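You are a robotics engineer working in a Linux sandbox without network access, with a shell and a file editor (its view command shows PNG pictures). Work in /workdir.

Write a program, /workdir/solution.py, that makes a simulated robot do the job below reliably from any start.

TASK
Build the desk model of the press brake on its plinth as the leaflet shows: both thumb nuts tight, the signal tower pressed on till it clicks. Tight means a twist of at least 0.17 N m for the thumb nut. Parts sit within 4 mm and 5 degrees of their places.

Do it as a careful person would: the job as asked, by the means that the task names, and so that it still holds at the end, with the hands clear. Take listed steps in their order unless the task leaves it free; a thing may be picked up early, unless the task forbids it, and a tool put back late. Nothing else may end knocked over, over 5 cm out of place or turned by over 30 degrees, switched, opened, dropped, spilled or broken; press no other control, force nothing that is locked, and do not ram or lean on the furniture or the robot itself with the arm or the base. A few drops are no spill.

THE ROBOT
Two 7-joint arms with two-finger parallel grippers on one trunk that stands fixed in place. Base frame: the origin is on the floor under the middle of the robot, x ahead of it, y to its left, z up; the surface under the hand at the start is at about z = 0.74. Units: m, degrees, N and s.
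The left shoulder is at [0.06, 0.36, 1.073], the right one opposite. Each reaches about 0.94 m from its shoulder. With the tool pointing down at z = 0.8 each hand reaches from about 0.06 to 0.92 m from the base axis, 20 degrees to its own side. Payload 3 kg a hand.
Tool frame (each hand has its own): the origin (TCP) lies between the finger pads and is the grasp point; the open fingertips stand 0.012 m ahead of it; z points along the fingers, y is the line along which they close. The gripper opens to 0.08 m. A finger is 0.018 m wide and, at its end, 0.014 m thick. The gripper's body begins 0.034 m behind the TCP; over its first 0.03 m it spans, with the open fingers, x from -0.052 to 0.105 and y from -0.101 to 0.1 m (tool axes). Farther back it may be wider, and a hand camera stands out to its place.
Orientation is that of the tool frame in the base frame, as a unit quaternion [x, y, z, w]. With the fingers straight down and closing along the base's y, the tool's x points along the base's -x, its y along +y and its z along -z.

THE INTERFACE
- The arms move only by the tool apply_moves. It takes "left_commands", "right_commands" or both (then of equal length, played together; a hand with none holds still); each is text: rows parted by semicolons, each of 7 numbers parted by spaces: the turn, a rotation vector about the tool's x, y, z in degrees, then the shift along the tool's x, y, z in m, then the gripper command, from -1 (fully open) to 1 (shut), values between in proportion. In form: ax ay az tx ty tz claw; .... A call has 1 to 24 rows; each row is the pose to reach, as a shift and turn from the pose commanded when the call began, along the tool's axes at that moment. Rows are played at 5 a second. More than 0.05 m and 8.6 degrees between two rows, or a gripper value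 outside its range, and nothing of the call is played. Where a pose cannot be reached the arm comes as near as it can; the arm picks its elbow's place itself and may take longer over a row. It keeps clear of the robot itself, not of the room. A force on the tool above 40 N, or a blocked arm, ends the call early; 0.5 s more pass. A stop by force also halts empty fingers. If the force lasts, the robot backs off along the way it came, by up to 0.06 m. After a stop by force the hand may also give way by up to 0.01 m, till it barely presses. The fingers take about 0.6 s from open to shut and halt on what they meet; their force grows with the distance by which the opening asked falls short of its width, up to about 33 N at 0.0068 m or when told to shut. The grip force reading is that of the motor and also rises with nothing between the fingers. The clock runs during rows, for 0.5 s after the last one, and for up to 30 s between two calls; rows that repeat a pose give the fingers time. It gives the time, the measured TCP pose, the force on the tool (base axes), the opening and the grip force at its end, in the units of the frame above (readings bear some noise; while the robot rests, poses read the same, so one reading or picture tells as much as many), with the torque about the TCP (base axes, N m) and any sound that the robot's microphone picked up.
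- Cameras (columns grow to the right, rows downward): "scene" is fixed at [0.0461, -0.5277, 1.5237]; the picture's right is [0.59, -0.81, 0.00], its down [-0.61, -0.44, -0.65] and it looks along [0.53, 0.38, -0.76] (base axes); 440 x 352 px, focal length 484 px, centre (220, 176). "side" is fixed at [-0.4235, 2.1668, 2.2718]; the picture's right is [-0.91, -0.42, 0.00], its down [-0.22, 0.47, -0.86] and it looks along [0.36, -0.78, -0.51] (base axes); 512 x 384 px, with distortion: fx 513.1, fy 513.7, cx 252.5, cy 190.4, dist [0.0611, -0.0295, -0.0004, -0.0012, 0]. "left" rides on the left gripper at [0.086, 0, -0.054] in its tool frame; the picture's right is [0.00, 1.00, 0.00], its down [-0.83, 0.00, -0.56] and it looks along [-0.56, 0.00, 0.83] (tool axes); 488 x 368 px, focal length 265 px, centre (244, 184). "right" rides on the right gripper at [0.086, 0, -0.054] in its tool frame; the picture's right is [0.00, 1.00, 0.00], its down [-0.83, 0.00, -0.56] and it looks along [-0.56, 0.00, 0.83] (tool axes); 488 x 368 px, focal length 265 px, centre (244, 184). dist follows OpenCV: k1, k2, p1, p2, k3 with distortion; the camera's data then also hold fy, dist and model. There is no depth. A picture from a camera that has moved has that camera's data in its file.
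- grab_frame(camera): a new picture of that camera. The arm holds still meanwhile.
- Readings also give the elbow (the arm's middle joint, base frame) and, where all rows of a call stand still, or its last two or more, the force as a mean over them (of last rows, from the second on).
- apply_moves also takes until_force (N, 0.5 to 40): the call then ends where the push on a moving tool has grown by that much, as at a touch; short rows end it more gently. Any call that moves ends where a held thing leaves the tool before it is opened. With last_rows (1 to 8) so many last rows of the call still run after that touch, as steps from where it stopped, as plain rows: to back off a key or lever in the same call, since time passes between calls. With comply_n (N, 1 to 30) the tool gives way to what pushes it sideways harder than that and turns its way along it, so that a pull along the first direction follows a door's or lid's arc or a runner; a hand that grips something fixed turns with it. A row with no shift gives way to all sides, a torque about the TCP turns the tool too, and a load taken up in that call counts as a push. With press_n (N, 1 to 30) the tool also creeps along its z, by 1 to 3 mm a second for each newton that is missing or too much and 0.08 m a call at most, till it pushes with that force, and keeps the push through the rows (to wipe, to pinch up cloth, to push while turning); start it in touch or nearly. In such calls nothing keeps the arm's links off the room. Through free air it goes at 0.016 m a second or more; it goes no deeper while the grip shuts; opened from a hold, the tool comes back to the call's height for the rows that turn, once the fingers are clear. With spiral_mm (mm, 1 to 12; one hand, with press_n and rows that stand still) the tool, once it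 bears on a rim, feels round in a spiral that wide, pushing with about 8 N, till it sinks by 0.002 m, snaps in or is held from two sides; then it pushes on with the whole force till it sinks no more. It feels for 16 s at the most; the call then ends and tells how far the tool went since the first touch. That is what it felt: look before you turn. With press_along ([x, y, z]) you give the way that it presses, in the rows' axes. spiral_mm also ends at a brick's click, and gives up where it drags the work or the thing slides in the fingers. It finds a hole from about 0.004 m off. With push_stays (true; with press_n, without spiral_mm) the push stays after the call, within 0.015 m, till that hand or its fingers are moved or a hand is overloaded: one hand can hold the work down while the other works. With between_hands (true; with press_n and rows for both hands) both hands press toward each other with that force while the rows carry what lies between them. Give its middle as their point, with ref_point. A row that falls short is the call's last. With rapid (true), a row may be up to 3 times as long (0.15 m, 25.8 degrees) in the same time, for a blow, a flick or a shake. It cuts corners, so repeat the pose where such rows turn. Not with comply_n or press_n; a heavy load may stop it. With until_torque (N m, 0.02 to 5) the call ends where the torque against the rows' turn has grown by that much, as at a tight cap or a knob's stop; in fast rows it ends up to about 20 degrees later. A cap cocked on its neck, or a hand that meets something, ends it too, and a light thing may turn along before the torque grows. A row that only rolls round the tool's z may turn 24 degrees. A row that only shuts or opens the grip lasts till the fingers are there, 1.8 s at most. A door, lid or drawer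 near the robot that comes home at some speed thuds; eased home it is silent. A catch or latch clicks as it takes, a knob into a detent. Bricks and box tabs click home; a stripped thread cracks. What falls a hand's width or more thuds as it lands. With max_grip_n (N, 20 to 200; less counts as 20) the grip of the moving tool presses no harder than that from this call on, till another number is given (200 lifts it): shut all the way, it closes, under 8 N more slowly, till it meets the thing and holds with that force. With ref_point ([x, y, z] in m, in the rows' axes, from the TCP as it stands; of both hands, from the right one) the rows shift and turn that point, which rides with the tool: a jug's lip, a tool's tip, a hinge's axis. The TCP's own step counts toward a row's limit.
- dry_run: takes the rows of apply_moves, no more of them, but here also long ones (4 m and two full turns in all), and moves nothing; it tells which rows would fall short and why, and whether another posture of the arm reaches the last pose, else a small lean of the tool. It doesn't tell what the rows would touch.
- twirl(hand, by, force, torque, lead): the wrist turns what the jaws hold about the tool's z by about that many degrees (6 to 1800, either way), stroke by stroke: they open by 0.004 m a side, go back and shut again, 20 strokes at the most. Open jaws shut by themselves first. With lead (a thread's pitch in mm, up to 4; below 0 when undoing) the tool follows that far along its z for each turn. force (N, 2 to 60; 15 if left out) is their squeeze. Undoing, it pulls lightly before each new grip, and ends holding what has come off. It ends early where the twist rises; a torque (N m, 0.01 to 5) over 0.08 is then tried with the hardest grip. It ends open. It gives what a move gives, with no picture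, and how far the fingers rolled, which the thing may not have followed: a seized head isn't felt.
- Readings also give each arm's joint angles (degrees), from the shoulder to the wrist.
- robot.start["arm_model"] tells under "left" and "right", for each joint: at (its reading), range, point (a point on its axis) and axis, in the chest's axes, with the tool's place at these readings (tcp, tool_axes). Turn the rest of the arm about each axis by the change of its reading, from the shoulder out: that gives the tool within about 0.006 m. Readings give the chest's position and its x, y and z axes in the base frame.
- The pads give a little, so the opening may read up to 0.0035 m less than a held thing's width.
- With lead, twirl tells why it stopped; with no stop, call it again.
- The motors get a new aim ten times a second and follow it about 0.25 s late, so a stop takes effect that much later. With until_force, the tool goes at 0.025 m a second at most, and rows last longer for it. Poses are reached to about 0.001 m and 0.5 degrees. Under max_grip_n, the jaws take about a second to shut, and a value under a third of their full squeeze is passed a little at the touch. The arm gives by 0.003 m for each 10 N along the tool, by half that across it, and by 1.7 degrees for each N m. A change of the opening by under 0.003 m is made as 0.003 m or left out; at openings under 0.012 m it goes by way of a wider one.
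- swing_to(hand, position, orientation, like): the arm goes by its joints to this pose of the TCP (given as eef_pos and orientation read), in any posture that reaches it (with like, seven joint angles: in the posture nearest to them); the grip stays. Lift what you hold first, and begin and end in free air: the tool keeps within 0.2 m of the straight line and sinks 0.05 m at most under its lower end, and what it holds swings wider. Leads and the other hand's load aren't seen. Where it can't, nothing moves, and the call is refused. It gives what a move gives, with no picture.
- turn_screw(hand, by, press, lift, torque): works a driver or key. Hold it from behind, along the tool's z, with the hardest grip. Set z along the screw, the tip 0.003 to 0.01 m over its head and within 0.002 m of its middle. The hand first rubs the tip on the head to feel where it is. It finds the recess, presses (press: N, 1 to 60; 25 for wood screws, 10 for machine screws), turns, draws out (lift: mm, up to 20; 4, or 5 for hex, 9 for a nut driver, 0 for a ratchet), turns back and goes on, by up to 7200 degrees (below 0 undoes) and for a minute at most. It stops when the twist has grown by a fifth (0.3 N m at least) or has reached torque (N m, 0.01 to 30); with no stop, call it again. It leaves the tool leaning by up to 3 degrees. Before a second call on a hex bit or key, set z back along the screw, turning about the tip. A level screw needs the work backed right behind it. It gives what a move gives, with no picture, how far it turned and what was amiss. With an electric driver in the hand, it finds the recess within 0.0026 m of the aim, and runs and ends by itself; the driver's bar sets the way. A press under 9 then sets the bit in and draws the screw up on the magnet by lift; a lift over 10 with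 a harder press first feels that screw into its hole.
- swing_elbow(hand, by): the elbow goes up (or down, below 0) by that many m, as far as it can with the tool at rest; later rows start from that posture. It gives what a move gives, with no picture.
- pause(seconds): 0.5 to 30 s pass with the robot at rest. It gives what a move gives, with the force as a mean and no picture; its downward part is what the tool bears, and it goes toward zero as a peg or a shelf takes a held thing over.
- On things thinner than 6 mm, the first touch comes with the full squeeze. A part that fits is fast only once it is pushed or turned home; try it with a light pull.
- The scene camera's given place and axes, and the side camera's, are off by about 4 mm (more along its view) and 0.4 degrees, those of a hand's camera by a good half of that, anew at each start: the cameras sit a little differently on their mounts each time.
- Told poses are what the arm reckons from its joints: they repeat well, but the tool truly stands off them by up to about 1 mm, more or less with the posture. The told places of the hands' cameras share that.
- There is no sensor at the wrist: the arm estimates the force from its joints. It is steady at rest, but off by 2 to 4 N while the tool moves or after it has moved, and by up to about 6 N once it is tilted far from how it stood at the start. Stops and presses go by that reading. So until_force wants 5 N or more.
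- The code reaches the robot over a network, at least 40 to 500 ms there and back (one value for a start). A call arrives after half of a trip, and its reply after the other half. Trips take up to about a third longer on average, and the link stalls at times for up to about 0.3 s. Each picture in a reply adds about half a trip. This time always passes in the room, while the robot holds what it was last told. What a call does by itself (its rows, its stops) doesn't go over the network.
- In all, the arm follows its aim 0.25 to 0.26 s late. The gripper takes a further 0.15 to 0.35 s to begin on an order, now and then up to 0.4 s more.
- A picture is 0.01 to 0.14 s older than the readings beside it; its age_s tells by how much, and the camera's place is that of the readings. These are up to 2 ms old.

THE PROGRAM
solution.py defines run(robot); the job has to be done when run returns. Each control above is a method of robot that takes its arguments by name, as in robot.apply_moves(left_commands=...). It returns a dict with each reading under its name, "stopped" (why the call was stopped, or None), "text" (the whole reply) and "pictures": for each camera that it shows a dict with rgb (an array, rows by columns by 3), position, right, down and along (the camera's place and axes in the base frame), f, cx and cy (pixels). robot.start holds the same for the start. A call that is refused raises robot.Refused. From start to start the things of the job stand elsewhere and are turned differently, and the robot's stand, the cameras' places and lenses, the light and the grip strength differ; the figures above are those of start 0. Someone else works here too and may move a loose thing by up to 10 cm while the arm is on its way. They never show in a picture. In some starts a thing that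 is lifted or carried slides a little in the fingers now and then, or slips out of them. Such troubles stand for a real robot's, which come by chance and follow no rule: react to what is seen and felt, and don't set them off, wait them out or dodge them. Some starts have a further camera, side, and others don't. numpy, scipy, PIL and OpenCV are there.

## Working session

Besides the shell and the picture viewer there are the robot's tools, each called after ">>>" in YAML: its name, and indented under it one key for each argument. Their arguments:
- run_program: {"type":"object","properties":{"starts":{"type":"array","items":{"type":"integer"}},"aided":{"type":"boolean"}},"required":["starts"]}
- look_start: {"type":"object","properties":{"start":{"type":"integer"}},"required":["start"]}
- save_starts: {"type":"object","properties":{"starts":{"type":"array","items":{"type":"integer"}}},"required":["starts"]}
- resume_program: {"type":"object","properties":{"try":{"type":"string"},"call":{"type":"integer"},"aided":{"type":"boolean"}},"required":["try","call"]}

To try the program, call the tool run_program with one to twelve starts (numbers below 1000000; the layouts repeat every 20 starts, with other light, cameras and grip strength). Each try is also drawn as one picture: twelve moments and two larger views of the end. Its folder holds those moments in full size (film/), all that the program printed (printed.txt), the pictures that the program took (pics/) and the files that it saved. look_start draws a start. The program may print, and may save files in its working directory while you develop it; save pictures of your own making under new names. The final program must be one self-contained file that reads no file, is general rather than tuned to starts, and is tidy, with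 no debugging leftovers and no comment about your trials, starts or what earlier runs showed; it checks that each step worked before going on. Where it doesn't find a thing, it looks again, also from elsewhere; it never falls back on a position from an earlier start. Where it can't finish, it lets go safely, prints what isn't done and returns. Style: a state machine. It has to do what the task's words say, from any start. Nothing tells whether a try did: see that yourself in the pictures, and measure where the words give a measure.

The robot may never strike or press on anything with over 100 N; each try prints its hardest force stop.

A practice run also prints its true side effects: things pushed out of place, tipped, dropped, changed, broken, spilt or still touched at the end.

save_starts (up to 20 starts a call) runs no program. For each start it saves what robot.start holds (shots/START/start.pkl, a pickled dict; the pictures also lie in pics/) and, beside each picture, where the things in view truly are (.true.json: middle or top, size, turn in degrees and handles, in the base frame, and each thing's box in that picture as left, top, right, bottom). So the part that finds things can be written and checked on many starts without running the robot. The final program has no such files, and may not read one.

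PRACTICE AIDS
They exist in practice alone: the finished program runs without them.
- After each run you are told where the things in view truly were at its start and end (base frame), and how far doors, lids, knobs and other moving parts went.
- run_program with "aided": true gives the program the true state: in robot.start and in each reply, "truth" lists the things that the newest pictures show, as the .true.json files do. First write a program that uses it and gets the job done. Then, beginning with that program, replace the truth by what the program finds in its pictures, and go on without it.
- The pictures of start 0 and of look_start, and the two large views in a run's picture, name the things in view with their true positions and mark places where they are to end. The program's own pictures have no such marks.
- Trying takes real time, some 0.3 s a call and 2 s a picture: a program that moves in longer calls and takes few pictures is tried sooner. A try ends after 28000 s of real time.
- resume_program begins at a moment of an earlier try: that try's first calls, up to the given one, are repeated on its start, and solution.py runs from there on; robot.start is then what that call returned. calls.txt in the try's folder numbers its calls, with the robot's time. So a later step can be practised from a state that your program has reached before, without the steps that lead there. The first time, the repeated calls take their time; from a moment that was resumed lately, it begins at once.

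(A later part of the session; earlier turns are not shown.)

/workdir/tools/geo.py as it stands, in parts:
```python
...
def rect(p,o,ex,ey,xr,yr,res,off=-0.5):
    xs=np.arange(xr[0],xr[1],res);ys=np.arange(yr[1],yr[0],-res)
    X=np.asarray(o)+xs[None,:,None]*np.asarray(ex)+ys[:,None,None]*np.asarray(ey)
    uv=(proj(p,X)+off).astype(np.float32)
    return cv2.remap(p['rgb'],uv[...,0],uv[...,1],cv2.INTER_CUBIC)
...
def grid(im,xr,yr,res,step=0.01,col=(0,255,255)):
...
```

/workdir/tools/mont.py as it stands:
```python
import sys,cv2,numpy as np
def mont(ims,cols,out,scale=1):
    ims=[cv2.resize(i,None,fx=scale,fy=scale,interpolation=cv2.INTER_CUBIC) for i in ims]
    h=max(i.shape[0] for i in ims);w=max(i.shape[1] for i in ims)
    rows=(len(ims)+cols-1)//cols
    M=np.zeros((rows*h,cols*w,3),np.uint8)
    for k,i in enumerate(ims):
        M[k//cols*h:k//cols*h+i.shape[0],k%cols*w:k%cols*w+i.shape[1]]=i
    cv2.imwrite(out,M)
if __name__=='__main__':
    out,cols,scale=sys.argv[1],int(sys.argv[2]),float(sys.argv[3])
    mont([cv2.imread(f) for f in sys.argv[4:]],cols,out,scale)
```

View /workdir/view/a.png

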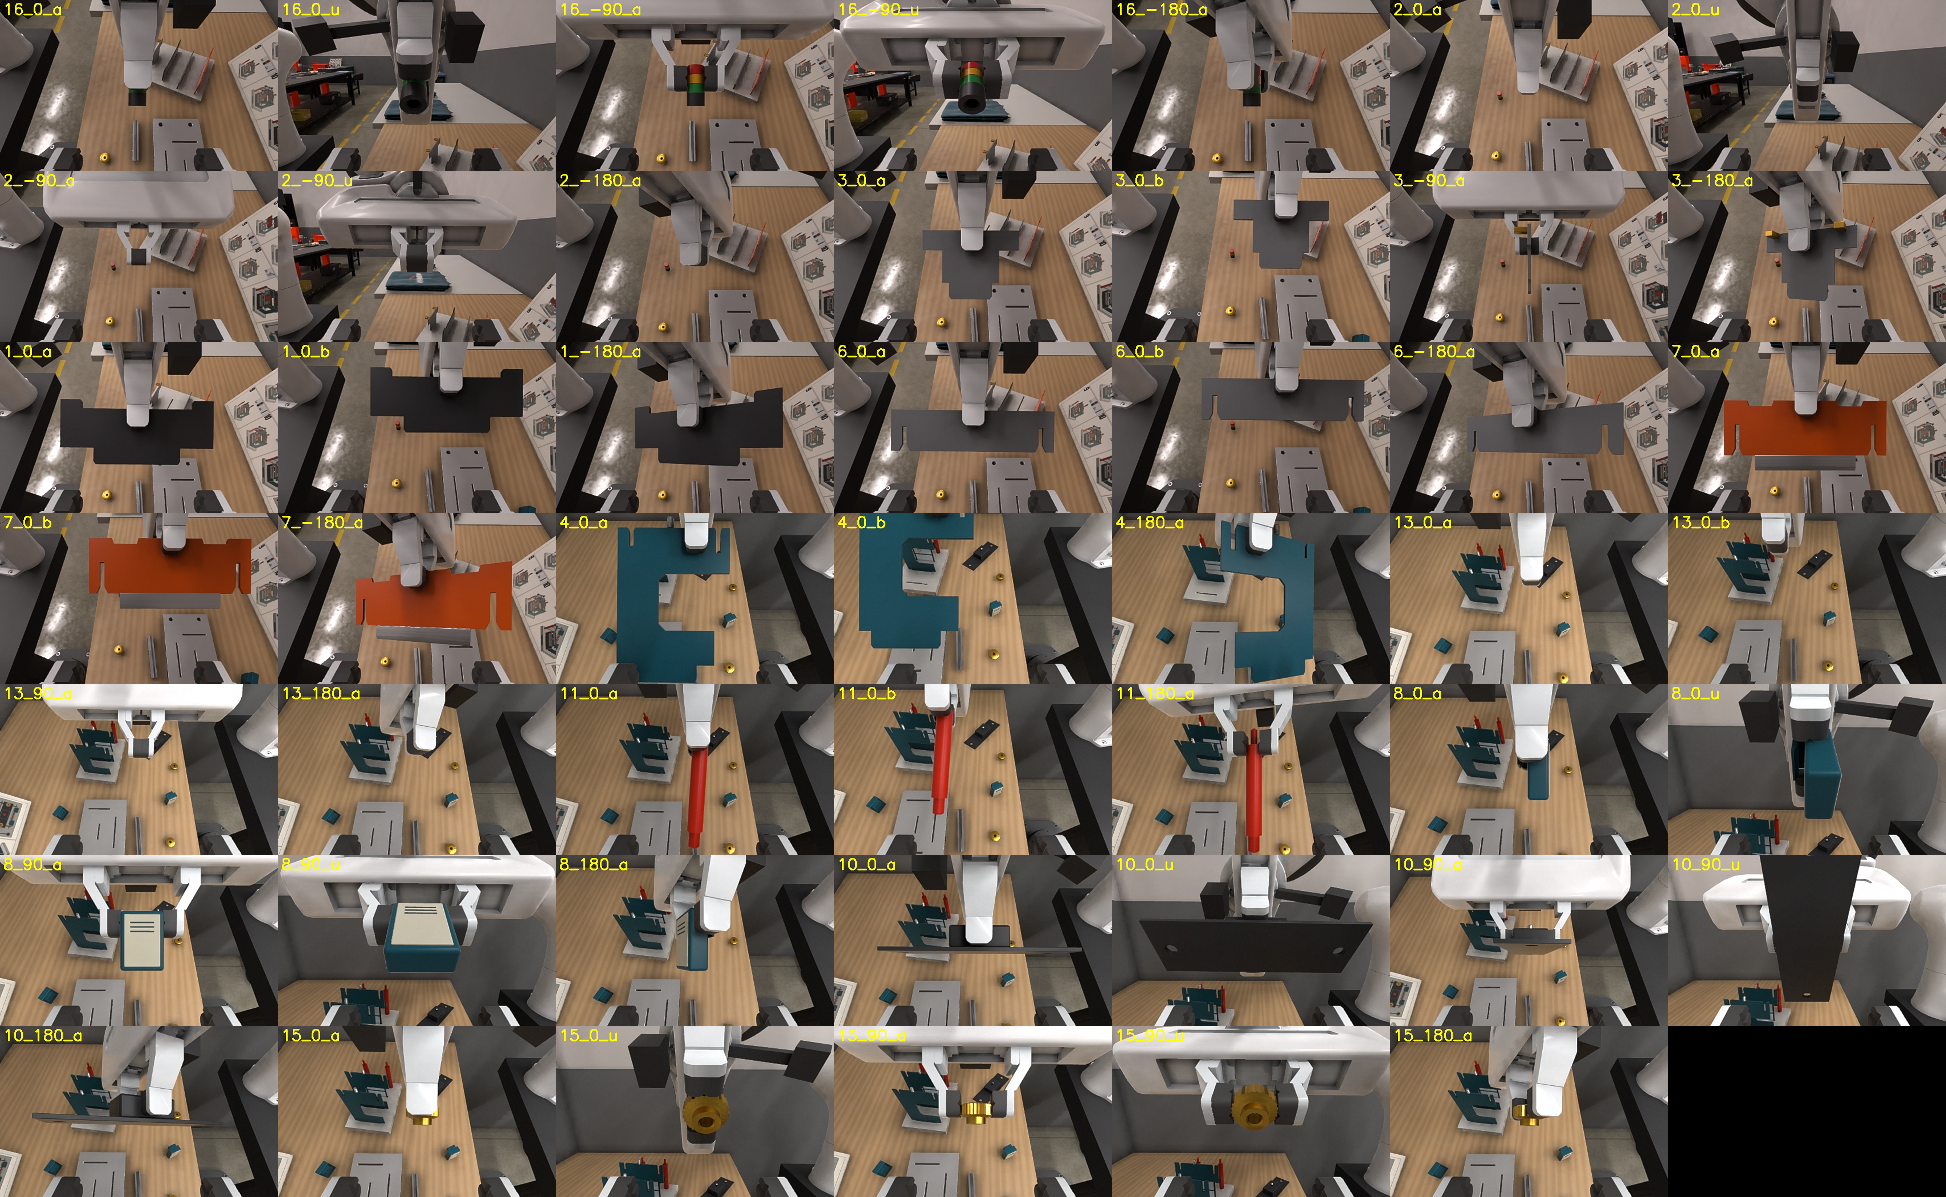

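```bash
cd /workdir; mkdir -p src; cat > src/a_geom.py <<'E'
"""Builds the desk model of the press brake, step by step as its leaflet shows."""

import cv2
import numpy as np
from scipy.spatial.transform import Rotation

MM = 0.001
UP = np.array([0.0, 0.0, 1.0])


# ---------------------------------------------------------------- poses (4 x 4 matrices)

def pose(position=(0, 0, 0), rotation=None):
    result = np.eye(4)
    result[:3, 3] = position
    if rotation is not None:
        result[:3, :3] = rotation
    return result


def shift(x=0.0, y=0.0, z=0.0):
    return pose((x, y, z))


def turn(axis, degrees):
    c, s = np.cos(np.radians(degrees)), np.sin(np.radians(degrees))
    i, j = {"x": (1, 2), "y": (2, 0), "z": (0, 1)}[axis]
    result = np.eye(4)
    result[i, i], result[i, j], result[j, i], result[j, j] = c, -s, s, c
    return result


def inverse(frame):
    return pose(-frame[:3, :3].T @ frame[:3, 3], frame[:3, :3].T)


def apply(frame, points):
    return np.asarray(points) @ frame[:3, :3].T + frame[:3, 3]


def nudge(vector):
    """The pose for a shift (m) and a rotation vector (rad)."""
    return pose(vector[:3], Rotation.from_rotvec(vector[3:6]).as_matrix())


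def offset(frame):
    """The shift and the rotation vector of a pose."""
    return np.r_[frame[:3, 3], Rotation.from_matrix(frame[:3, :3]).as_rotvec()]


def gap(first, second):
    """Distance (m) and angle (degrees) between two poses."""
    change = offset(inverse(first) @ second)
    return np.linalg.norm(change[:3]), np.degrees(np.linalg.norm(change[3:]))


def heading(frame):
    return np.degrees(np.arctan2(frame[1, 0] - frame[0, 1], frame[0, 0] + frame[1, 1]))


def lean(frame):
    return np.degrees(np.arccos(np.clip(frame[2, 2], -1, 1)))


def wrap(degrees, period=360.0):
    return (degrees + period / 2) % period - period / 2


def unit(vectors):
    return vectors / np.maximum(np.linalg.norm(vectors, axis=-1, keepdims=True), 1e-12)


# ---------------------------------------------------------------- shapes

class Prism:
    """Outlines (mm; inner ones are holes) drawn out along one axis from low to high."""

    def __init__(self, axis, low, high, *outlines, colour=None):
        self.order = {"x": [1, 2, 0], "y": [0, 2, 1], "z": [0, 1, 2]}[axis]
        self.low, self.high, self.colour = low * MM, high * MM, colour
        self.loops = [np.array(outline, float) * MM for outline in outlines]
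        self.starts = np.vstack(self.loops)
        self.sides = np.vstack([np.roll(loop, -1, 0) - loop for loop in self.loops])
        self.before = np.vstack([loop - np.roll(loop, 1, 0) for loop in self.loops])
        self.corners = np.vstack([self.lift(self.starts, self.low), self.lift(self.starts, self.high)])

    def lift(self, flat, height):
        points = np.empty((len(flat), 3))
        points[:, self.order[:2]] = flat
        points[:, self.order[2]] = height
        return points

    def encloses(self, flat):
        rel = flat[:, None] - self.starts
        spans = (rel[..., 1] < 0) != (rel[..., 1] < self.sides[:, 1])
        left = (rel[..., 0] * self.sides[:, 1] - rel[..., 1] * self.sides[:, 0]) * self.sides[:, 1] < 0
        return (spans & left).sum(1) % 2 == 1

    def hides(self, points, eye):
        """Which of the lines from the points to the eye pass through the prism."""
        rays = eye - points
        rays = np.where(np.abs(rays) < 1e-9, 1e-9, rays)
        near, far = (self.corners.min(0) - points) / rays, (self.corners.max(0) - points) / rays
        enter = np.maximum(np.minimum(near, far).max(1), 0.002)
        leave = np.minimum(np.maximum(near, far).min(1), 1.0)
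        hidden = leave - enter > 1e-4
        if hidden.any():
            first = (points + rays * (enter + 2e-5)[:, None])[hidden][:, self.order[:2]]
            run = (rays * (leave - enter - 4e-5)[:, None])[hidden][:, self.order[:2]][:, None]
            rel = self.starts - first[:, None]
            cross = run[..., 0] * self.sides[:, 1] - run[..., 1] * self.sides[:, 0] + 1e-18
            on_ray = (rel[..., 0] * self.sides[:, 1] - rel[..., 1] * self.sides[:, 0]) / cross
            on_side = (rel[..., 0] * run[..., 1] - rel[..., 1] * run[..., 0]) / cross
            crosses = ((on_ray > 0) & (on_ray < 1) & (on_side >= 0) & (on_side <= 1)).any(1)
            hidden[hidden] = crosses | self.encloses(first)
        return hidden

    def edges(self, eye, spacing):
        """Points and directions along the creases and along the outline as the eye sees it."""
        counts = np.maximum(1, np.round(np.linalg.norm(self.sides, axis=1) / spacing)).astype(int)
        side = np.repeat(np.arange(len(counts)), counts)
        part = (np.arange(len(side)) - np.repeat(np.cumsum(counts) - counts, counts) + 0.5) / counts[side]
        flat = self.starts[side] + self.sides[side] * part[:, None]
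        points = [self.lift(flat, self.low), self.lift(flat, self.high)]
        steps = [self.lift(self.sides[side] / counts[side, None], 0)] * 2
        sight = eye[self.order[:2]] - self.starts
        facing = [s[:, 0] * sight[:, 1] - s[:, 1] * sight[:, 0] for s in (self.sides, self.before)]
        sharp = (unit(self.sides) * unit(self.before)).sum(1) < 0.8
        uprights = self.starts[sharp | (facing[0] * facing[1] < 0)]
        count = max(1, round((self.high - self.low) / spacing))
        length = (self.high - self.low) / count
        for k in range(count):
            points.append(self.lift(uprights, self.low + (k + 0.5) * length))
            steps.append(self.lift(uprights * 0, length))
        return np.vstack(points), np.vstack(steps)


def rectangle(x0, x1, y0, y1):
    return [(x0, y0), (x1, y0), (x1, y1), (x0, y1)]


def circle(radius, x=0.0, y=0.0):
    angles = np.arange(24) * np.pi / 12
    return np.c_[x + 1.005 * radius * np.cos(angles), y + 1.005 * radius * np.sin(angles)]


def mirrored(half):
    return half + [(-x, y) for x, y in reversed(half)]


def block(x0, x1, y0, y1, z0, z1, colour=None):
    return Prism("z", z0, z1, rectangle(x0, x1, y0, y1), colour=colour)
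E
cat > tools/cal0.py <<'E'
import sys;sys.path[:0]=['/workdir/tools','/workdir/dev','/workdir/src']
from geo import *;from a_geom import *
from scipy.optimize import least_squares
np.set_printoptions(precision=3,suppress=True,linewidth=150)
def told(p):
    M=np.array([p['right'],p['down'],p['along']]).T;u,_,v=np.linalg.svd(M);return pose(p['position'],u@v)
def prj(X,f,k=0): 
    x=X[:,:2]/X[:,2:];return f*x*(1+k*(x**2).sum(1,keepdims=True))+[243.5,183.5]
def measure(rgb,uv,n,reach):
    im=cv2.GaussianBlur(rgb.astype(np.float32),(0,0),0.6)
    s=np.arange(-reach-1,reach+1.01,0.25);t=n[:,::-1]*[1,-1]
    pr=0
    for a in(-1,0,1):
        g=(uv[:,None]+a*t[:,None]+s[None,:,None]*n[:,None]).astype(np.float32);pr=pr+cv2.remap(im,g[...,0],g[...,1],cv2.INTER_LINEAR)/3
    from scipy.ndimage import gaussian_filter1d
    G=np.linalg.norm(gaussian_filter1d(pr,2,axis=1,order=1)*4,axis=2)[:,3:-3];s=s[3:-3]
    pk=(G[:,1:-1]>G[:,:-2])&(G[:,1:-1]>=G[:,2:])
    sc=np.where(pk,G[:,1:-1]*np.exp(-.5*(s[1:-1]/(reach*.6))**2),0);k=sc.argmax(1)+1;i=np.arange(len(k))
    a,b,c=G[i,k-1],G[i,k],G[i,k+1]
    return s[k]+0.25*0.5*(a-c)/(a-2*b+c-1e-9),np.where(sc.max(1)>0,b,0)
def plinth(g):
    w=g[0];return [rectangle(-106,106,-60,60),rectangle(g[1]-w,g[1]+w,g[3],g[4]),rectangle(g[2]-w,g[2]+w,g[3],g[4]),rectangle(g[5],g[6],g[7]-w,g[7]+w),rectangle(g[8],g[9],g[10]-w,g[10]+w),circle(g[11],g[12],g[13]),circle(g[11],g[12],g[14])]
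def pts(g):
    P=[];D=[]
    for j,l in enumerate(plinth(g)):
        l=np.array(l)*MM;n=50 if j==0 else (14 if j<5 else 1)
        for a,b in zip(l,np.roll(l,-1,0)):
            m=n if np.linalg.norm(b-a)>.01 else 1
            for k in range(m):P.append([*(a+(b-a)*(k+.5)/m),0]);D.append([*unit(b-a),0])
    return np.array(P),np.array(D)
if __name__=='__main__':
    O=[p for p in pickle.load(open('runs/003_start11/leaf.pkl','rb')) if p['tag'].startswith('plinth')]
    x=np.r_[np.zeros(8),np.zeros(8),np.zeros(12),[2.6,-46,78,-14.3,46.3,-25,57,-32,-5,37,10,6.1,-90,-40,36],np.zeros(6*len(O))]
    def T(x,i):
        p=O[i];h=int(p['hand']=='right');c=x[8*h:8*h+8]
        return inverse(told(p)@nudge(c[:6]*MM))@shift(.597,.01,.758)@nudge(x[43+6*i:49+6*i]*MM)@nudge(x[16+6*h:22+6*h]*MM)@turn('z',-90),264.9+c[6],c[7]*.01
    for reach,sig in((8,.001),(4,.001),(2,.001),(2,.001),(1.5,.3),(1.5,.3)):
        M=[];P,D=pts(x[28:43])
        for i,p in enumerate(O):
            A,f,k=T(x,i);uv=prj(apply(A,P),f,k);n=unit(prj(apply(A,P+D*1e-4),f,k)-uv)[:,::-1]*[1,-1]
            d,g=measure(p['rgb'],uv,n,reach);ok=(g>4)&(uv>5).all(1)&(uv<[483,255]).all(1)
            M.append((ok,n[ok],(uv+n*d[:,None])[ok]))
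        def res(x):
            P,D=pts(x[28:43]);r=[]
            for i,(ok,n,q) in enumerate(M):
                A,f,k=T(x,i);r.append(((prj(apply(A,P[ok]),f,k)-q)*n).sum(1))
            return np.r_[np.concatenate(r),x[:28]*.01,x[43:]*.3/sig]
        if sig<.01:
            s=least_squares(lambda y:res(np.r_[y,x[43:]]),x[:43],loss='cauchy',f_scale=reach/6,max_nfev=15);x[:43]=s.x
        else:
            s=least_squares(res,x,loss='soft_l1',f_scale=reach/6,max_nfev=15);x=s.x
        print(reach,np.median(np.abs(s.fun))*1.48)
        if reach<=2:print(x[:8],x[8:16],'\n',x[16:22],x[22:28],'\n',x[28:43])
    print(x[43:].reshape(-1,6));np.save('dev/cal11.npy',x)
E
python3 tools/cal0.py
```

```text
8 0.22128838171678084
4 0.20484912418222756
2 0.19726622891988993
[-1.645  0.802 -2.255  3.627 -0.649 -2.883 -0.102  0.274] [  1.858   3.557 -20.318  -1.935 -12.014  44.036  -1.679  -0.809] 
 [ 0.092  0.148  4.646  0.876 -1.877 -1.363] [  0.168   0.359  19.946   1.278   0.929 -47.849] 
 [  1.949 -46.276  77.53  -14.706  45.601 -24.758  55.617 -32.277  -4.69   35.632   9.584   5.546 -90.159 -40.291  35.635]
2 0.19926248190325868
[-1.646  0.823 -2.337  3.617 -0.645 -2.89  -0.111  0.27 ] [  1.855   3.532 -20.297  -1.967 -11.928  43.584  -1.628  -0.809] 
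 [ 0.093  0.147  4.741  0.883 -1.837 -1.351] [  0.169   0.36   19.876   1.251   0.941 -47.399] 
 [  1.95  -46.276  77.53  -14.703  45.6   -24.758  55.62  -32.279  -4.681  35.627   9.583   5.55  -90.165 -40.295  35.639]
1.5 0.16803814139528764
[-1.788 -0.201  3.046  4.998 -0.111 -1.673  0.041  0.148] [ 0.556 -0.338 -5.233 -2.233 -0.281  0.239 -1.872 -0.84 ] 
 [ 0.141  0.189 -0.825 -0.62  -0.474 -2.597] [ 0.182  0.404  4.563  0.003  1.328 -2.611] 
 [  1.961 -46.193  77.532 -14.693  45.577 -24.692  55.695 -32.288  -4.608  35.682   9.592   5.549 -90.129 -40.33   35.609]
1.5 0.16914140241042
[-1.804 -0.187  2.949  4.936 -0.046 -1.766  0.028  0.134] [ 0.556 -0.331 -5.248 -2.186 -0.288  0.291 -1.862 -0.813] 
 [ 0.14   0.191 -0.711 -0.584 -0.508 -2.501] [ 0.182  0.402  4.553  0.03   1.32  -2.659] 
 [  1.965 -46.199  77.534 -14.698  45.579 -24.698  55.696 -32.294  -4.611  35.696   9.594   5.552 -90.132 -40.331  35.614]
[[ 0.103  0.178  0.041  0.11   0.022  0.389]
 [-0.146 -0.02   0.019  0.031 -0.027 -0.081]
 [ 0.017  0.102 -0.095  0.077  0.063  0.134]
 [-0.03  -0.068 -0.078 -0.023  0.037 -0.153]
 [-0.089 -0.066  0.128 -0.037  0.045 -0.299]
 [-0.021 -0.096 -0.207 -0.334 -0.036  0.237]
 [ 0.064 -0.021  0.143 -0.293 -0.132  0.129]
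 [ 0.092  0.02   0.024  1.181  0.016 -0.429]
 [ 0.085  0.148 -0.076  0.003 -0.014  0.08 ]
 [-0.01  -0.063 -0.029  0.033 -0.033  0.132]
 [-0.116  0.009 -0.101 -0.005  0.034  0.038]
 [-0.096 -0.001  0.161 -0.049  0.004 -0.168]
 [ 0.144 -0.078  0.063  0.017  0.01  -0.098]]
```

```bash
cd /workdir; sed -i 's/x\[:28\]\*.01,/x[:28]*np.r_[[.1]*6,30,30,[.1]*6,30,30,.1,.1,10,.1,.1,.1,.1,.1,10,.1,.1,.1],/' tools/cal0.py; python3 tools/cal0.py | tail -17 | head -4; cat > tools/partview.py <<'E'
from cal0 import *;from mont import mont
x=np.load('/workdir/dev/cal11.npy')
def load(f):
    O={p['tag']:p for p in pickle.load(open(f,'rb'))}
    for p in O.values():
        h=int(p['hand']=='right');C=told(p)@nudge(x[8*h:8*h+6]*MM)
        p['right'],p['down'],p['along'],p['position']=C[:3].T
    return O
def face(p,xr,yr,res,depth,step=0.01,g=0.6):
    hp,H=p['H']
    ax=[H[:,0],H[:,1],-H[:,0],-H[:,1]];n=max(ax,key=lambda a:-a@p['along']);ex=np.cross(-H[:,2],n)
    return grid(gam(rect(p,hp+n*depth,ex,-H[:,2],xr,yr,res),g)[...,::-1],xr,yr,res,step)
E
cd tools; python3 - <<'E'
from partview import *
O=load('../runs/004_start11/parts.pkl')
mont([face(O[k],(-.08,.08),(-.066,.02),.000165,.0015) for k in('3_0_a','1_0_b','6_0_b','7_0_a')],2,'../view/a.png')
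mont([face(O[k],(-.078,.035),(-.13,.024),.000125,.0015) for k in('4_0_a','4_0_b')],2,'../view/b.png')
E
```

```text
1.5 0.17548255197591145
[-1.906 -0.132  2.337  4.405  0.412 -2.02   0.     0.001] [ 0.479 -1.055 -2.895 -0.659  0.172 -1.13   0.    -0.003] 
 [ 0.131  0.194  0.    -0.685 -0.55  -2.147] [ 0.176  0.396 -0.     0.052  1.042 -1.18 ] 
 [  1.972 -46.235  77.557 -14.701  45.585 -24.698  55.733 -32.309  -4.59   35.738   9.583   5.553 -90.139 -40.333  35.625]
```

View /workdir/view/a.png

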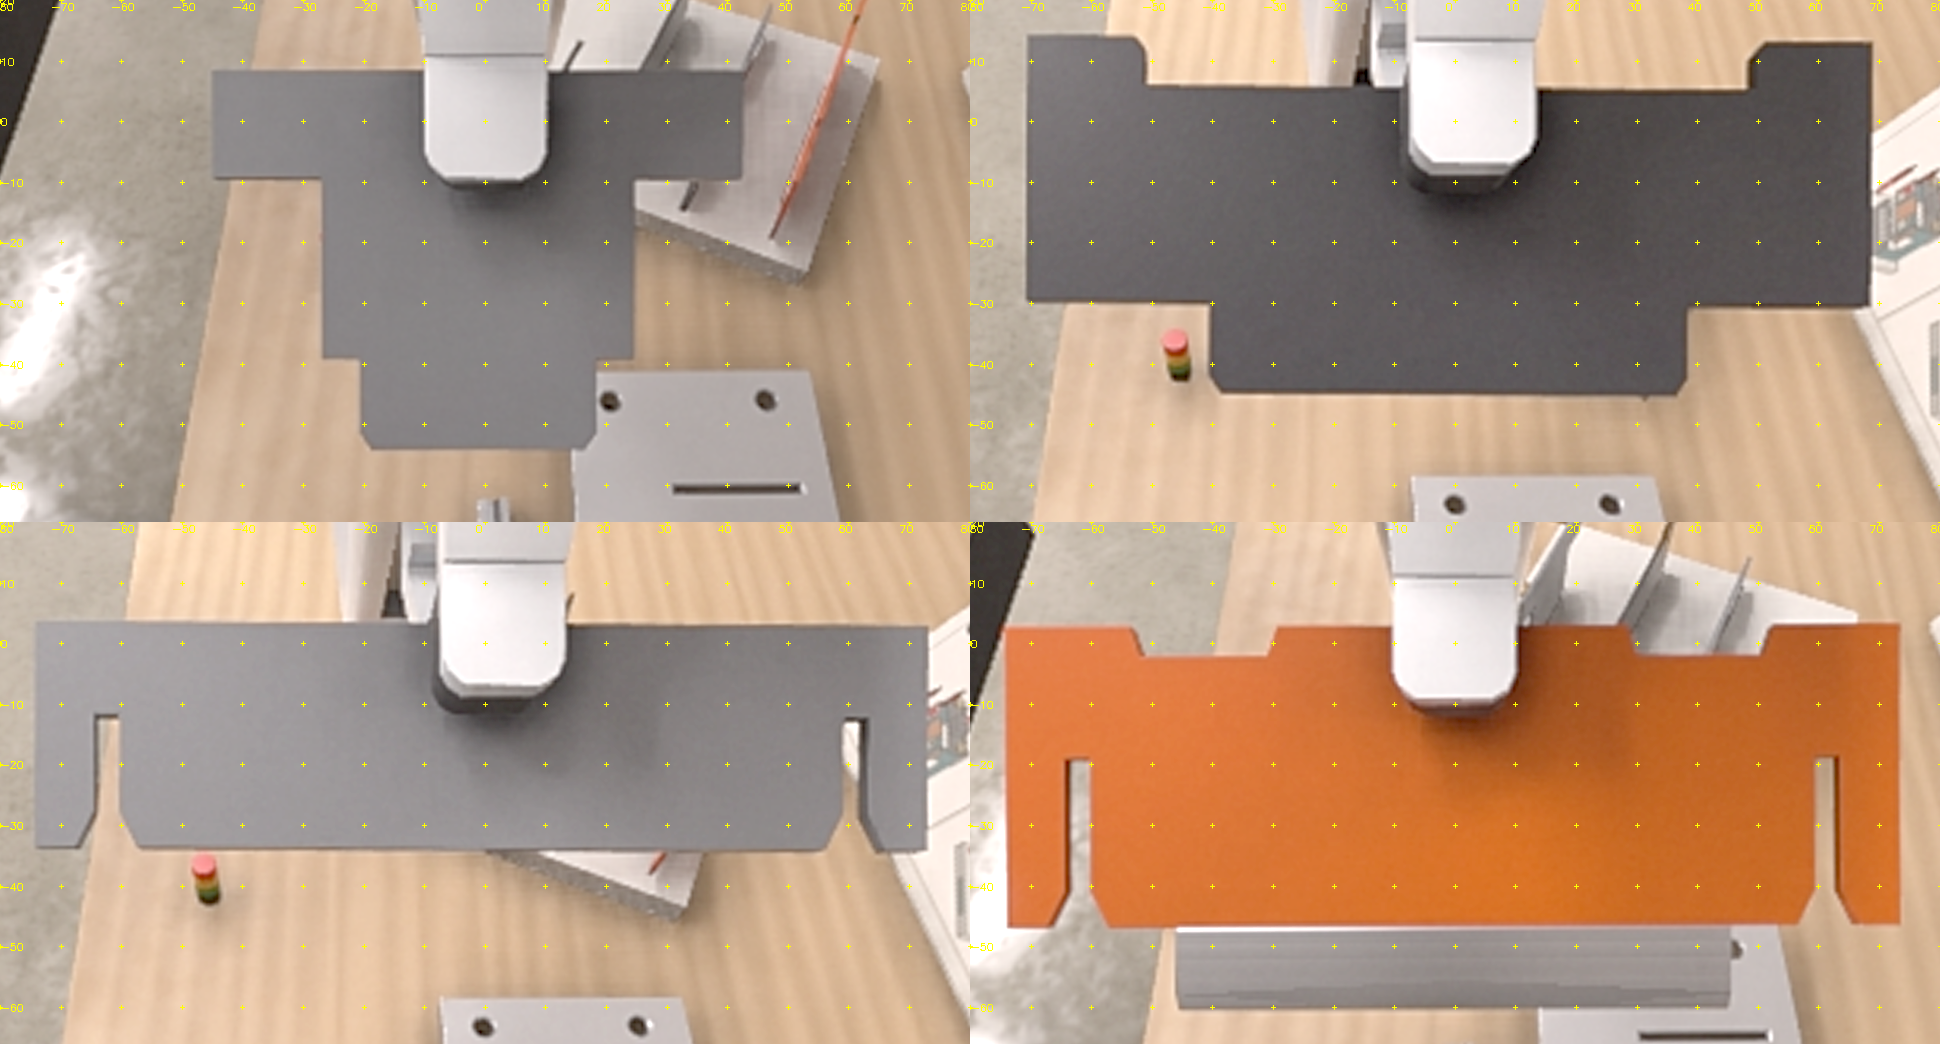

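View /workdir/view/b.png

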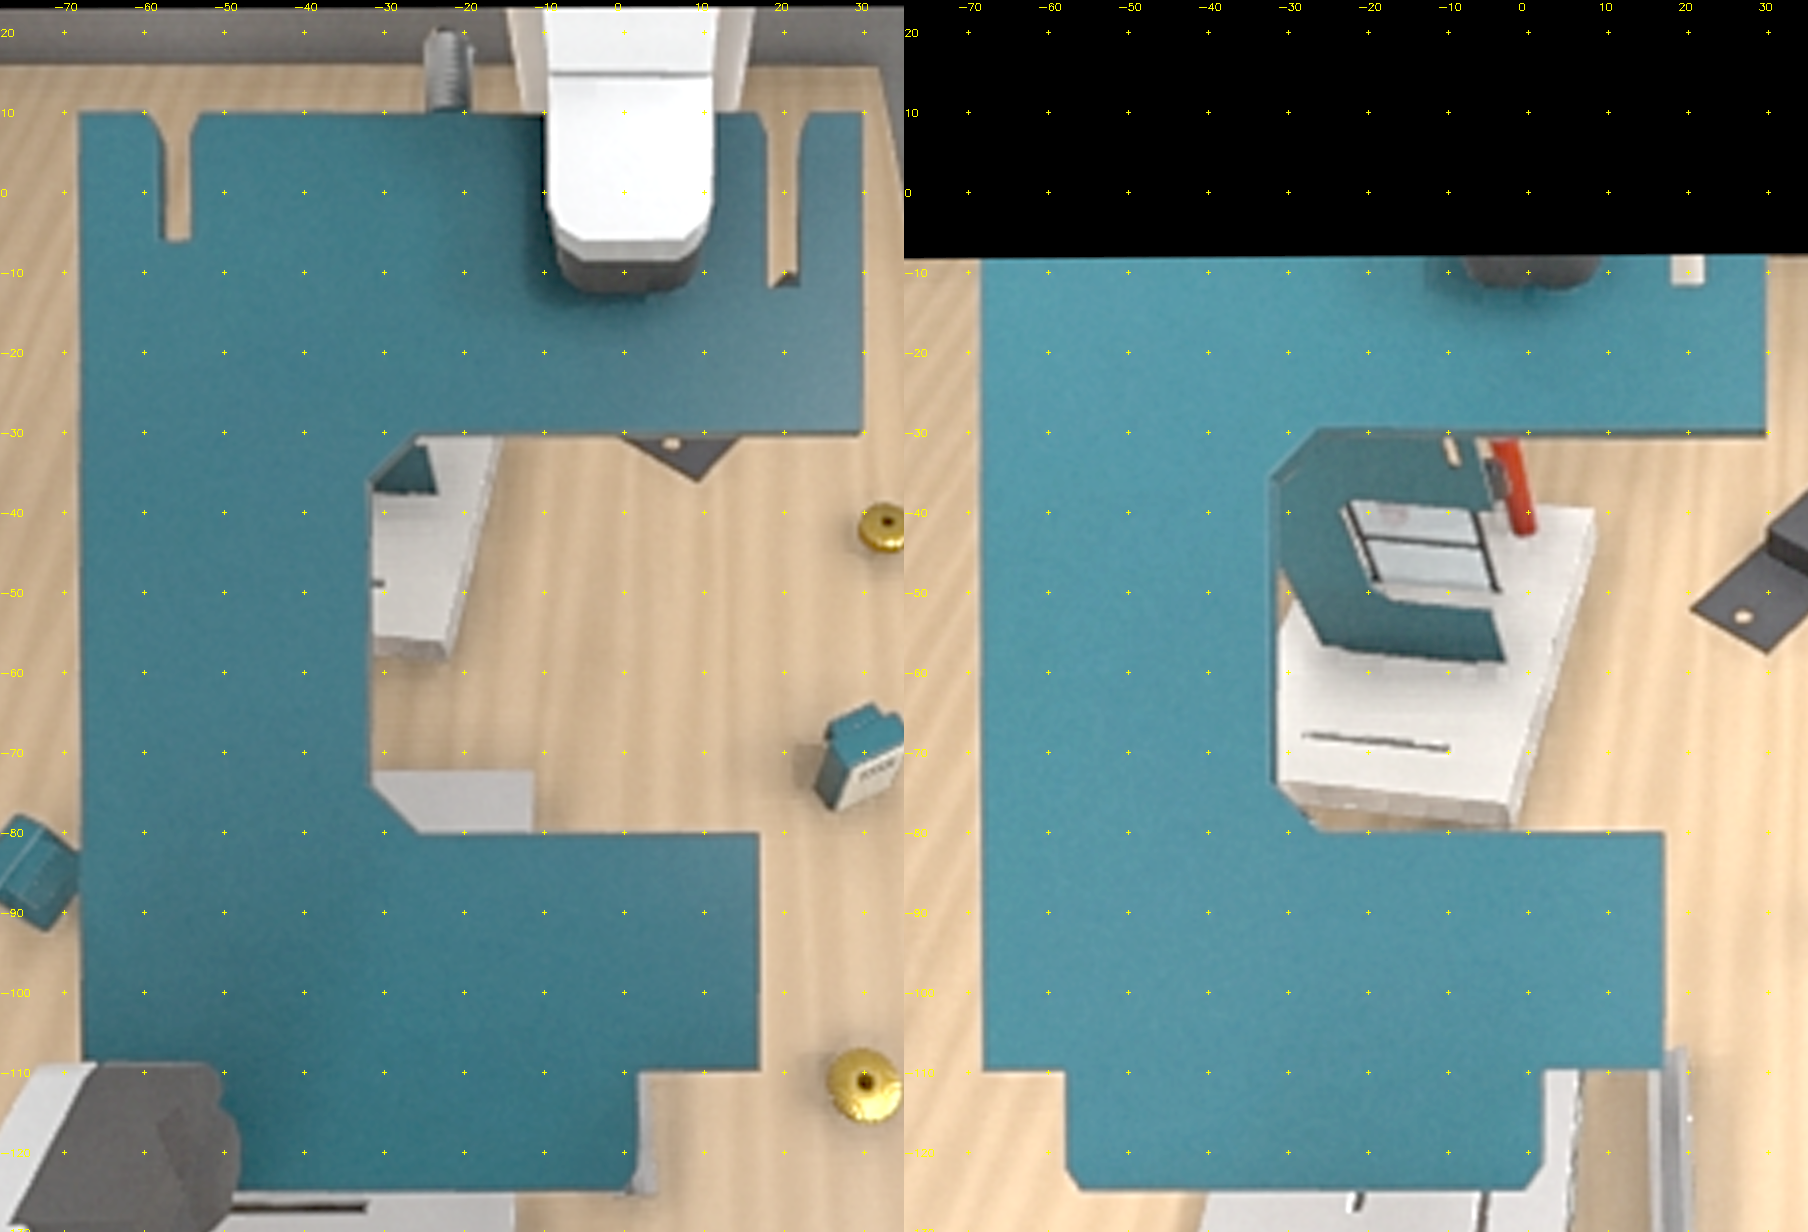

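```bash
cd /workdir/tools; python3 - <<'E'
from partview import *
O=load('../runs/004_start11/parts.pkl')
r=.000125
ims=[face(O[k],(-.024,.024),(-.042,.016),r,d,0.005) for k,d in(('16_-90_a',0),('8_0_a',.015),('8_90_a',.0105),('15_90_a',0))]
ims.append(face(O['11_180_a'],(-.048,.048),(-.1,.016),2*r,0))
for k,c in(('8_0_u',(260,150)),('16_-90_u',(240,170)),('15_90_u',(250,150)),('8_180_a',(250,150))):
    ims.append(cv2.resize(gam(O[k]['rgb'][c[1]-96:c[1]+96,c[0]-80:c[0]+80,::-1],.5),(384,464),interpolation=cv2.INTER_CUBIC))
ims.append(face(O['3_-90_a'],(-.024,.024),(-.042,.016),r,.03,.005))
mont(ims,5,'../view/a.png')
a=cv2.imread('../view/a.png')
b=np.hstack([face(O['10_0_a'],(-.08,.08),(-.025,.02),1/6000,.017)[:,:960],face(O['3_-180_a'],(-.08,.08),(-.025,.02),1/6000,.0015)[:,:960]])
cv2.imwrite('../view/a.png',np.vstack([a[:,:1920],b]))
mont([O['own_%d'%i]['rgb'][...,::-1] for i in(16,3,1,6,7,4,11,8,10,15)]+[O['own0_%d'%i]['rgb'][...,::-1] for i in(1,4)],4,'../view/b.png')
E
```

```text
(no output)
```

View /workdir/view/a.png

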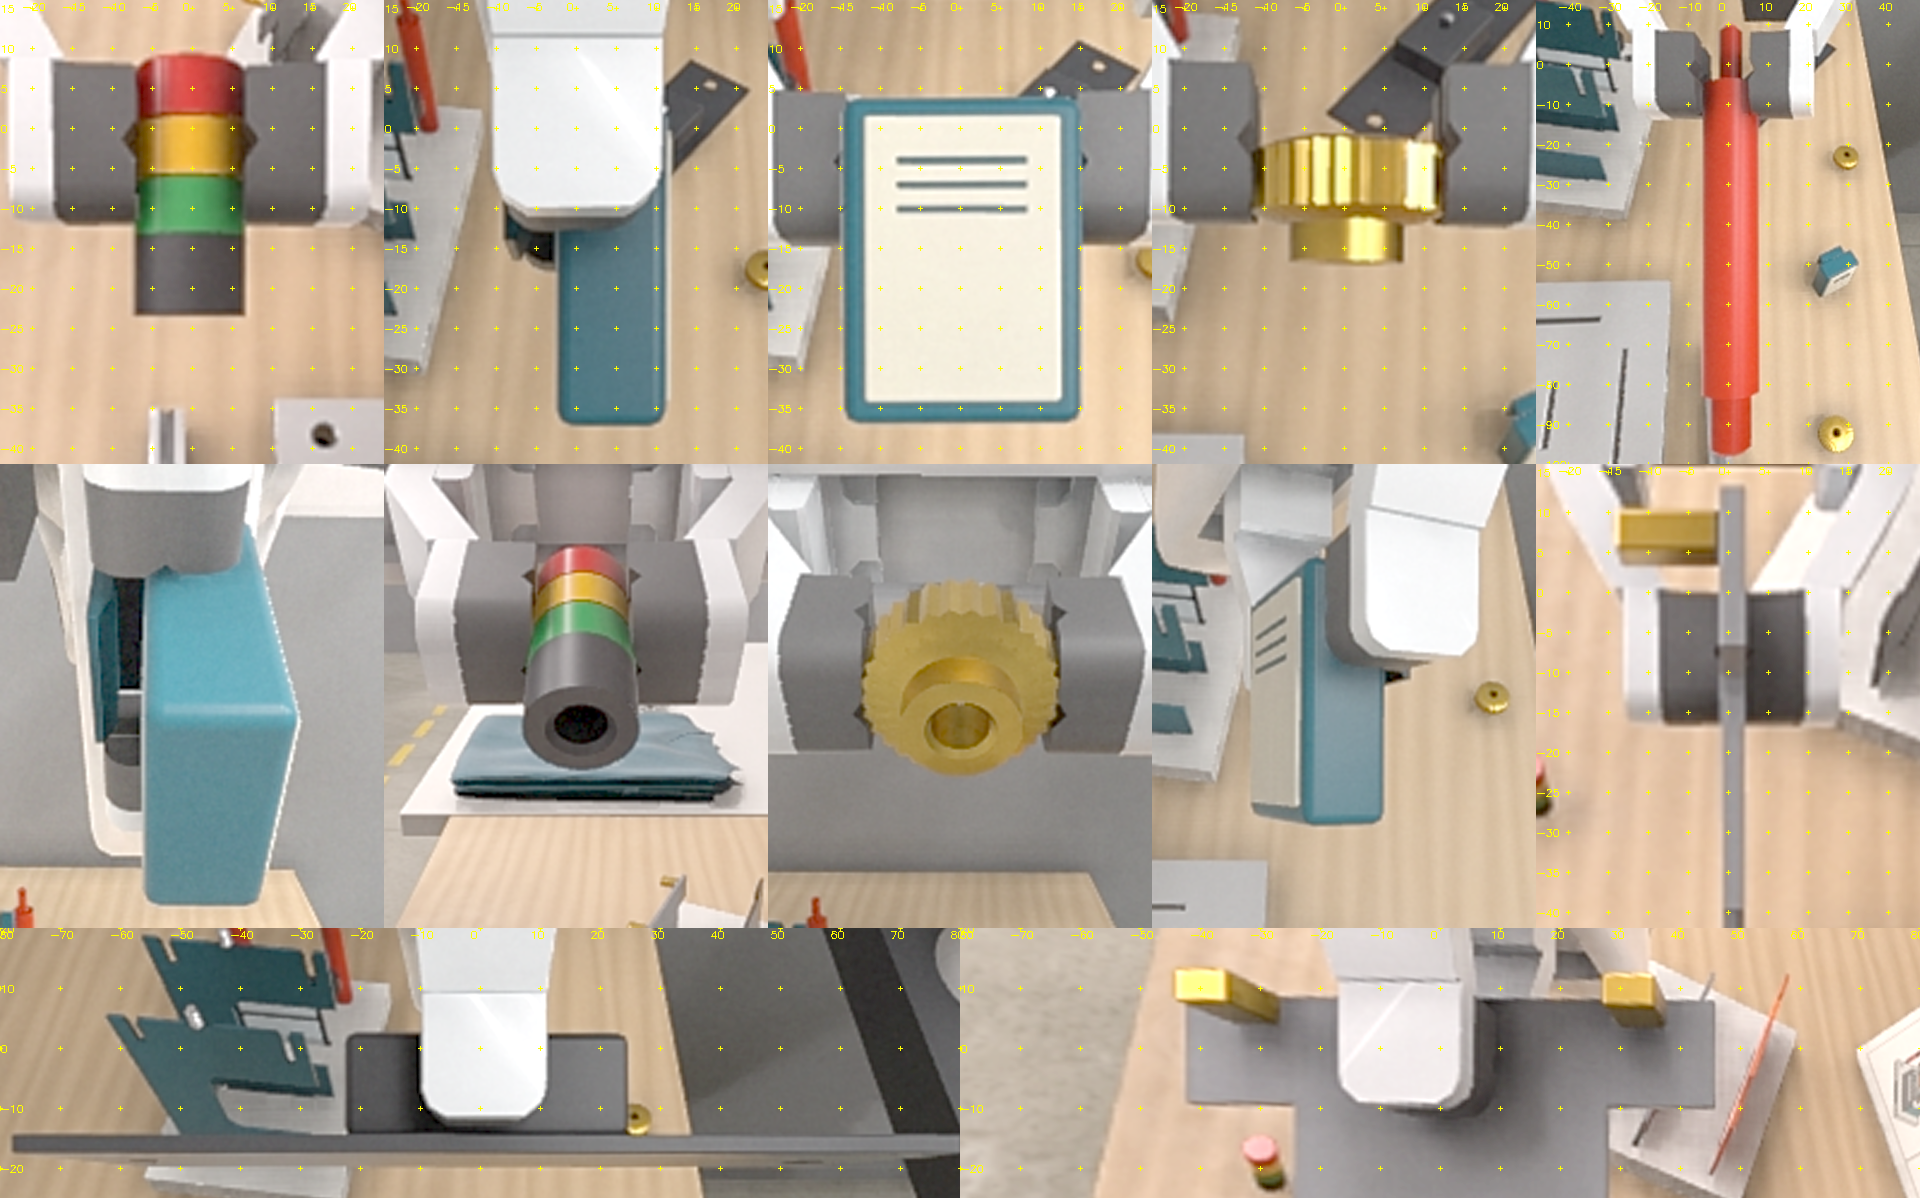

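View /workdir/view/b.png

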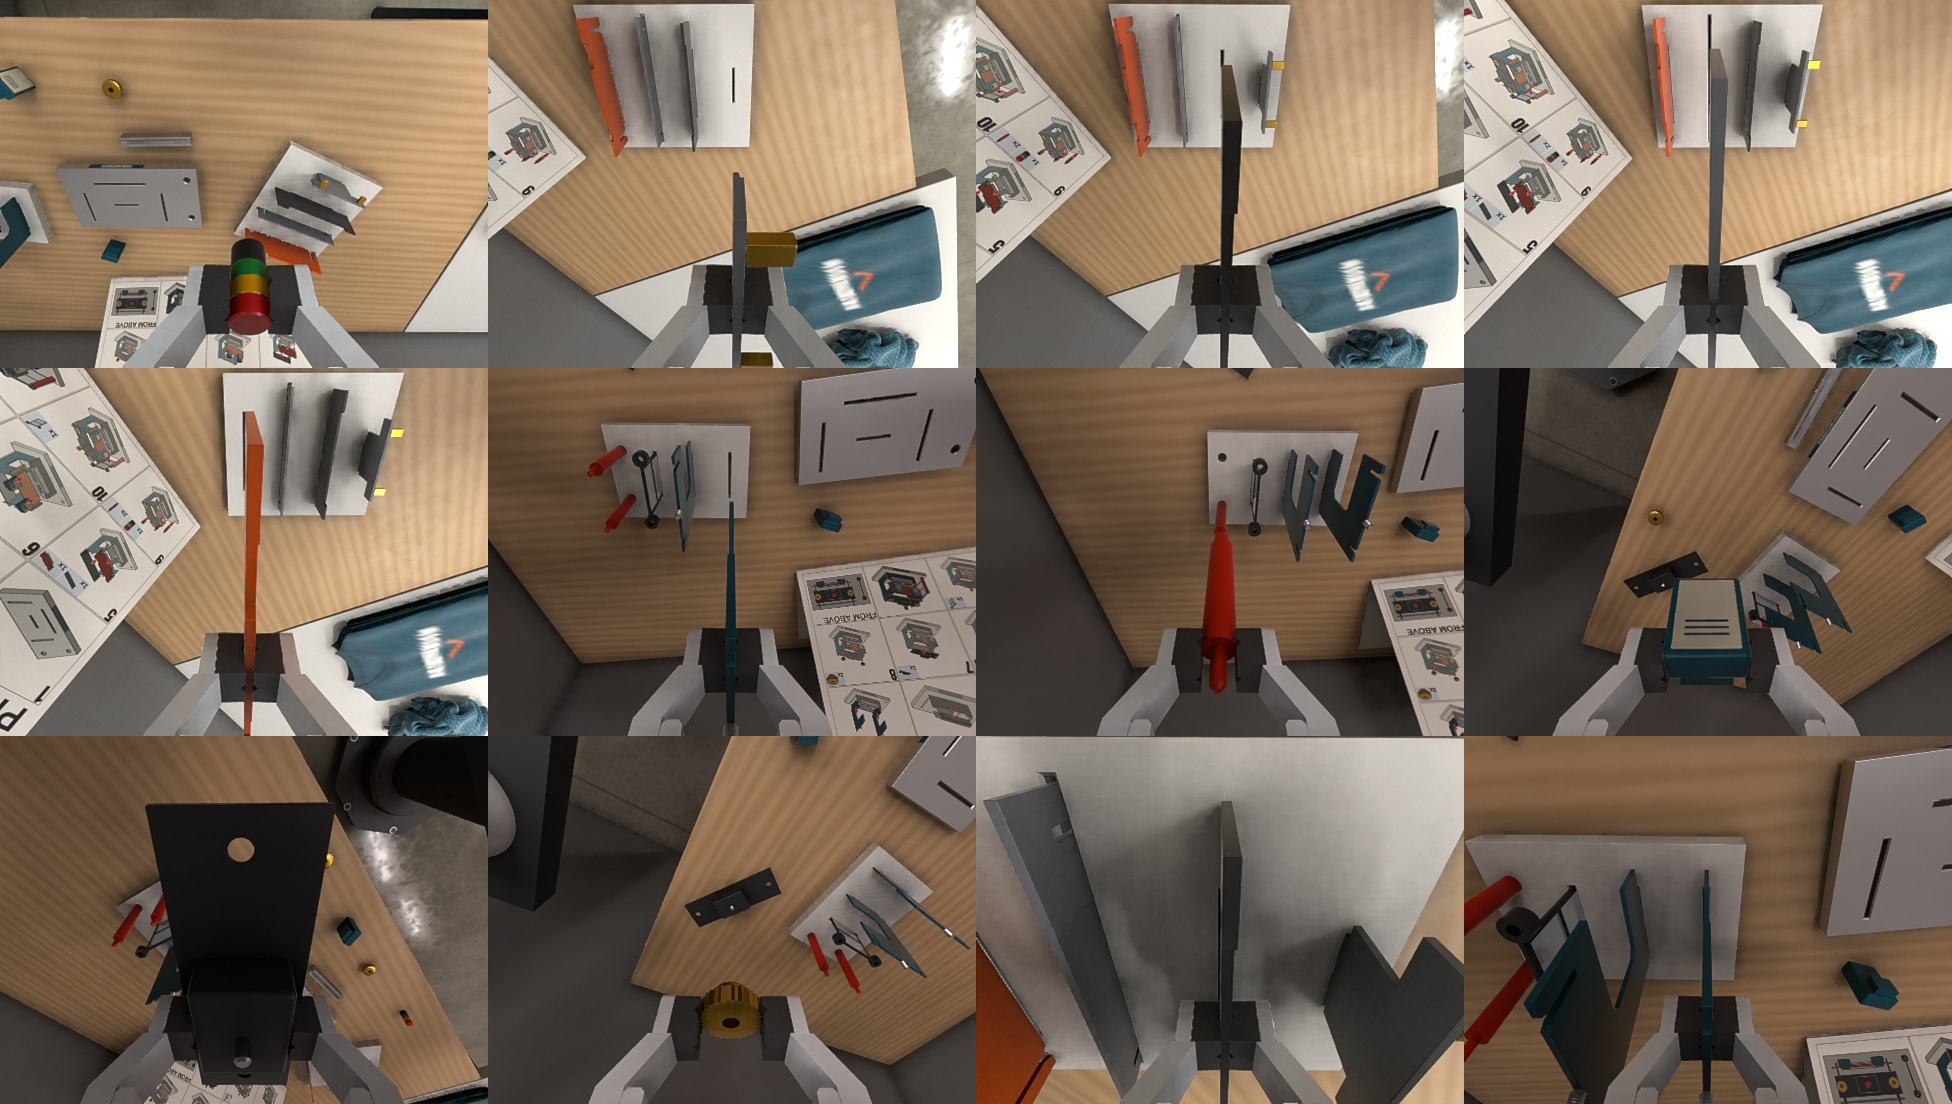

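```bash
cd /workdir; python3 tools/mont.py view/a.png 4 0.95 shots/{11,7,5,3,17,8,1,6}/pics/000_side.png; python3 - <<'E'
import sys;sys.path[:0]=['tools','dev'];from geo import *
np.set_printoptions(precision=2,suppress=True,linewidth=150)
for s in range(20):
    st=pickle.load(open(f'shots/{s}/start.pkl','rb'));p=st['pictures']['right']
    xr=(.3,1.3);yr=(-.9,0);im=rect(p,[0,0,.74],[1,0,0],[0,1,0],xr,yr,.005).astype(float)
    w=cv2.morphologyEx(((im[...,0]>1.35*im[...,2])&(im[...,0]>20)).astype(np.uint8),cv2.MORPH_OPEN,np.ones((5,5)))
    v,u=np.nonzero(w)
    print(s,'table ymin %.3f xmax %.3f'%(-v.max()*.005,.3+u.max()*.005),'scene',st['pictures']['scene']['position'],'side',st['pictures']['side']['position'])
E
```

```text
0 table ymin -0.640 xmax 1.040 scene [ 0.05 -0.53  1.52] side [-0.42  2.17  2.27]
1 table ymin -0.680 xmax 1.010 scene [0.03 0.84 1.58] side [ 0.22 -0.43  2.09]
2 table ymin -0.590 xmax 1.245 scene [0.14 0.65 1.46] side [0.98 0.64 1.51]
3 table ymin -0.645 xmax 1.205 scene [0.53 0.65 1.42] side [ 0.97 -0.51  1.59]
4 table ymin -0.640 xmax 1.260 scene [-0.12  1.2   1.72] side [0.7  0.41 1.66]
5 table ymin -0.535 xmax 1.095 scene [ 0.87 -0.41  1.6 ] side [-0.04  0.94  2.17]
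6 table ymin -0.635 xmax 1.090 scene [ 0.94 -0.52  1.62] side [ 0.37 -0.08  1.8 ]
7 table ymin -0.545 xmax 1.100 scene [0.98 0.91 1.7 ] side [-0.05  0.66  1.21]
8 table ymin -0.590 xmax 1.145 scene [1.03 0.43 1.53] side [-0.02  1.26  1.7 ]
9 table ymin -0.595 xmax 1.270 scene [1.02 0.44 1.57] side [0.03 1.28 1.82]
10 table ymin -0.585 xmax 1.100 scene [0.17 0.6  1.41] side [0.23 1.47 1.46]
11 table ymin -0.590 xmax 1.115 scene [0.79 0.51 1.58] side [0.04 0.6  1.26]
12 table ymin -0.645 xmax 1.230 scene [ 0.96 -0.45  1.61] side [ 0.42 -0.13  1.76]
13 table ymin -0.640 xmax 1.050 scene [ 0.89 -0.44  1.59] side [ 0.28 -0.09  1.73]
14 table ymin -0.580 xmax 1.190 scene [0.52 0.74 1.35] side [-0.32  1.58  1.97]
15 table ymin -0.590 xmax 1.095 scene [ 0.91 -0.4   1.66] side [ 0.23 -0.25  2.14]
16 table ymin -0.640 xmax 1.100 scene [0.82 0.65 1.39] side [0.13 0.91 1.57]
17 table ymin -0.590 xmax 1.215 scene [0.38 1.   1.63] side [0.99 0.66 1.43]
18 table ymin -0.645 xmax 1.055 scene [ 0.74 -0.49  1.6 ] side [0.13 0.77 2.21]
19 table ymin -0.680 xmax 1.295 scene [ 0.92 -0.55  1.56] side [ 0.14 -0.36  2.1 ]
```

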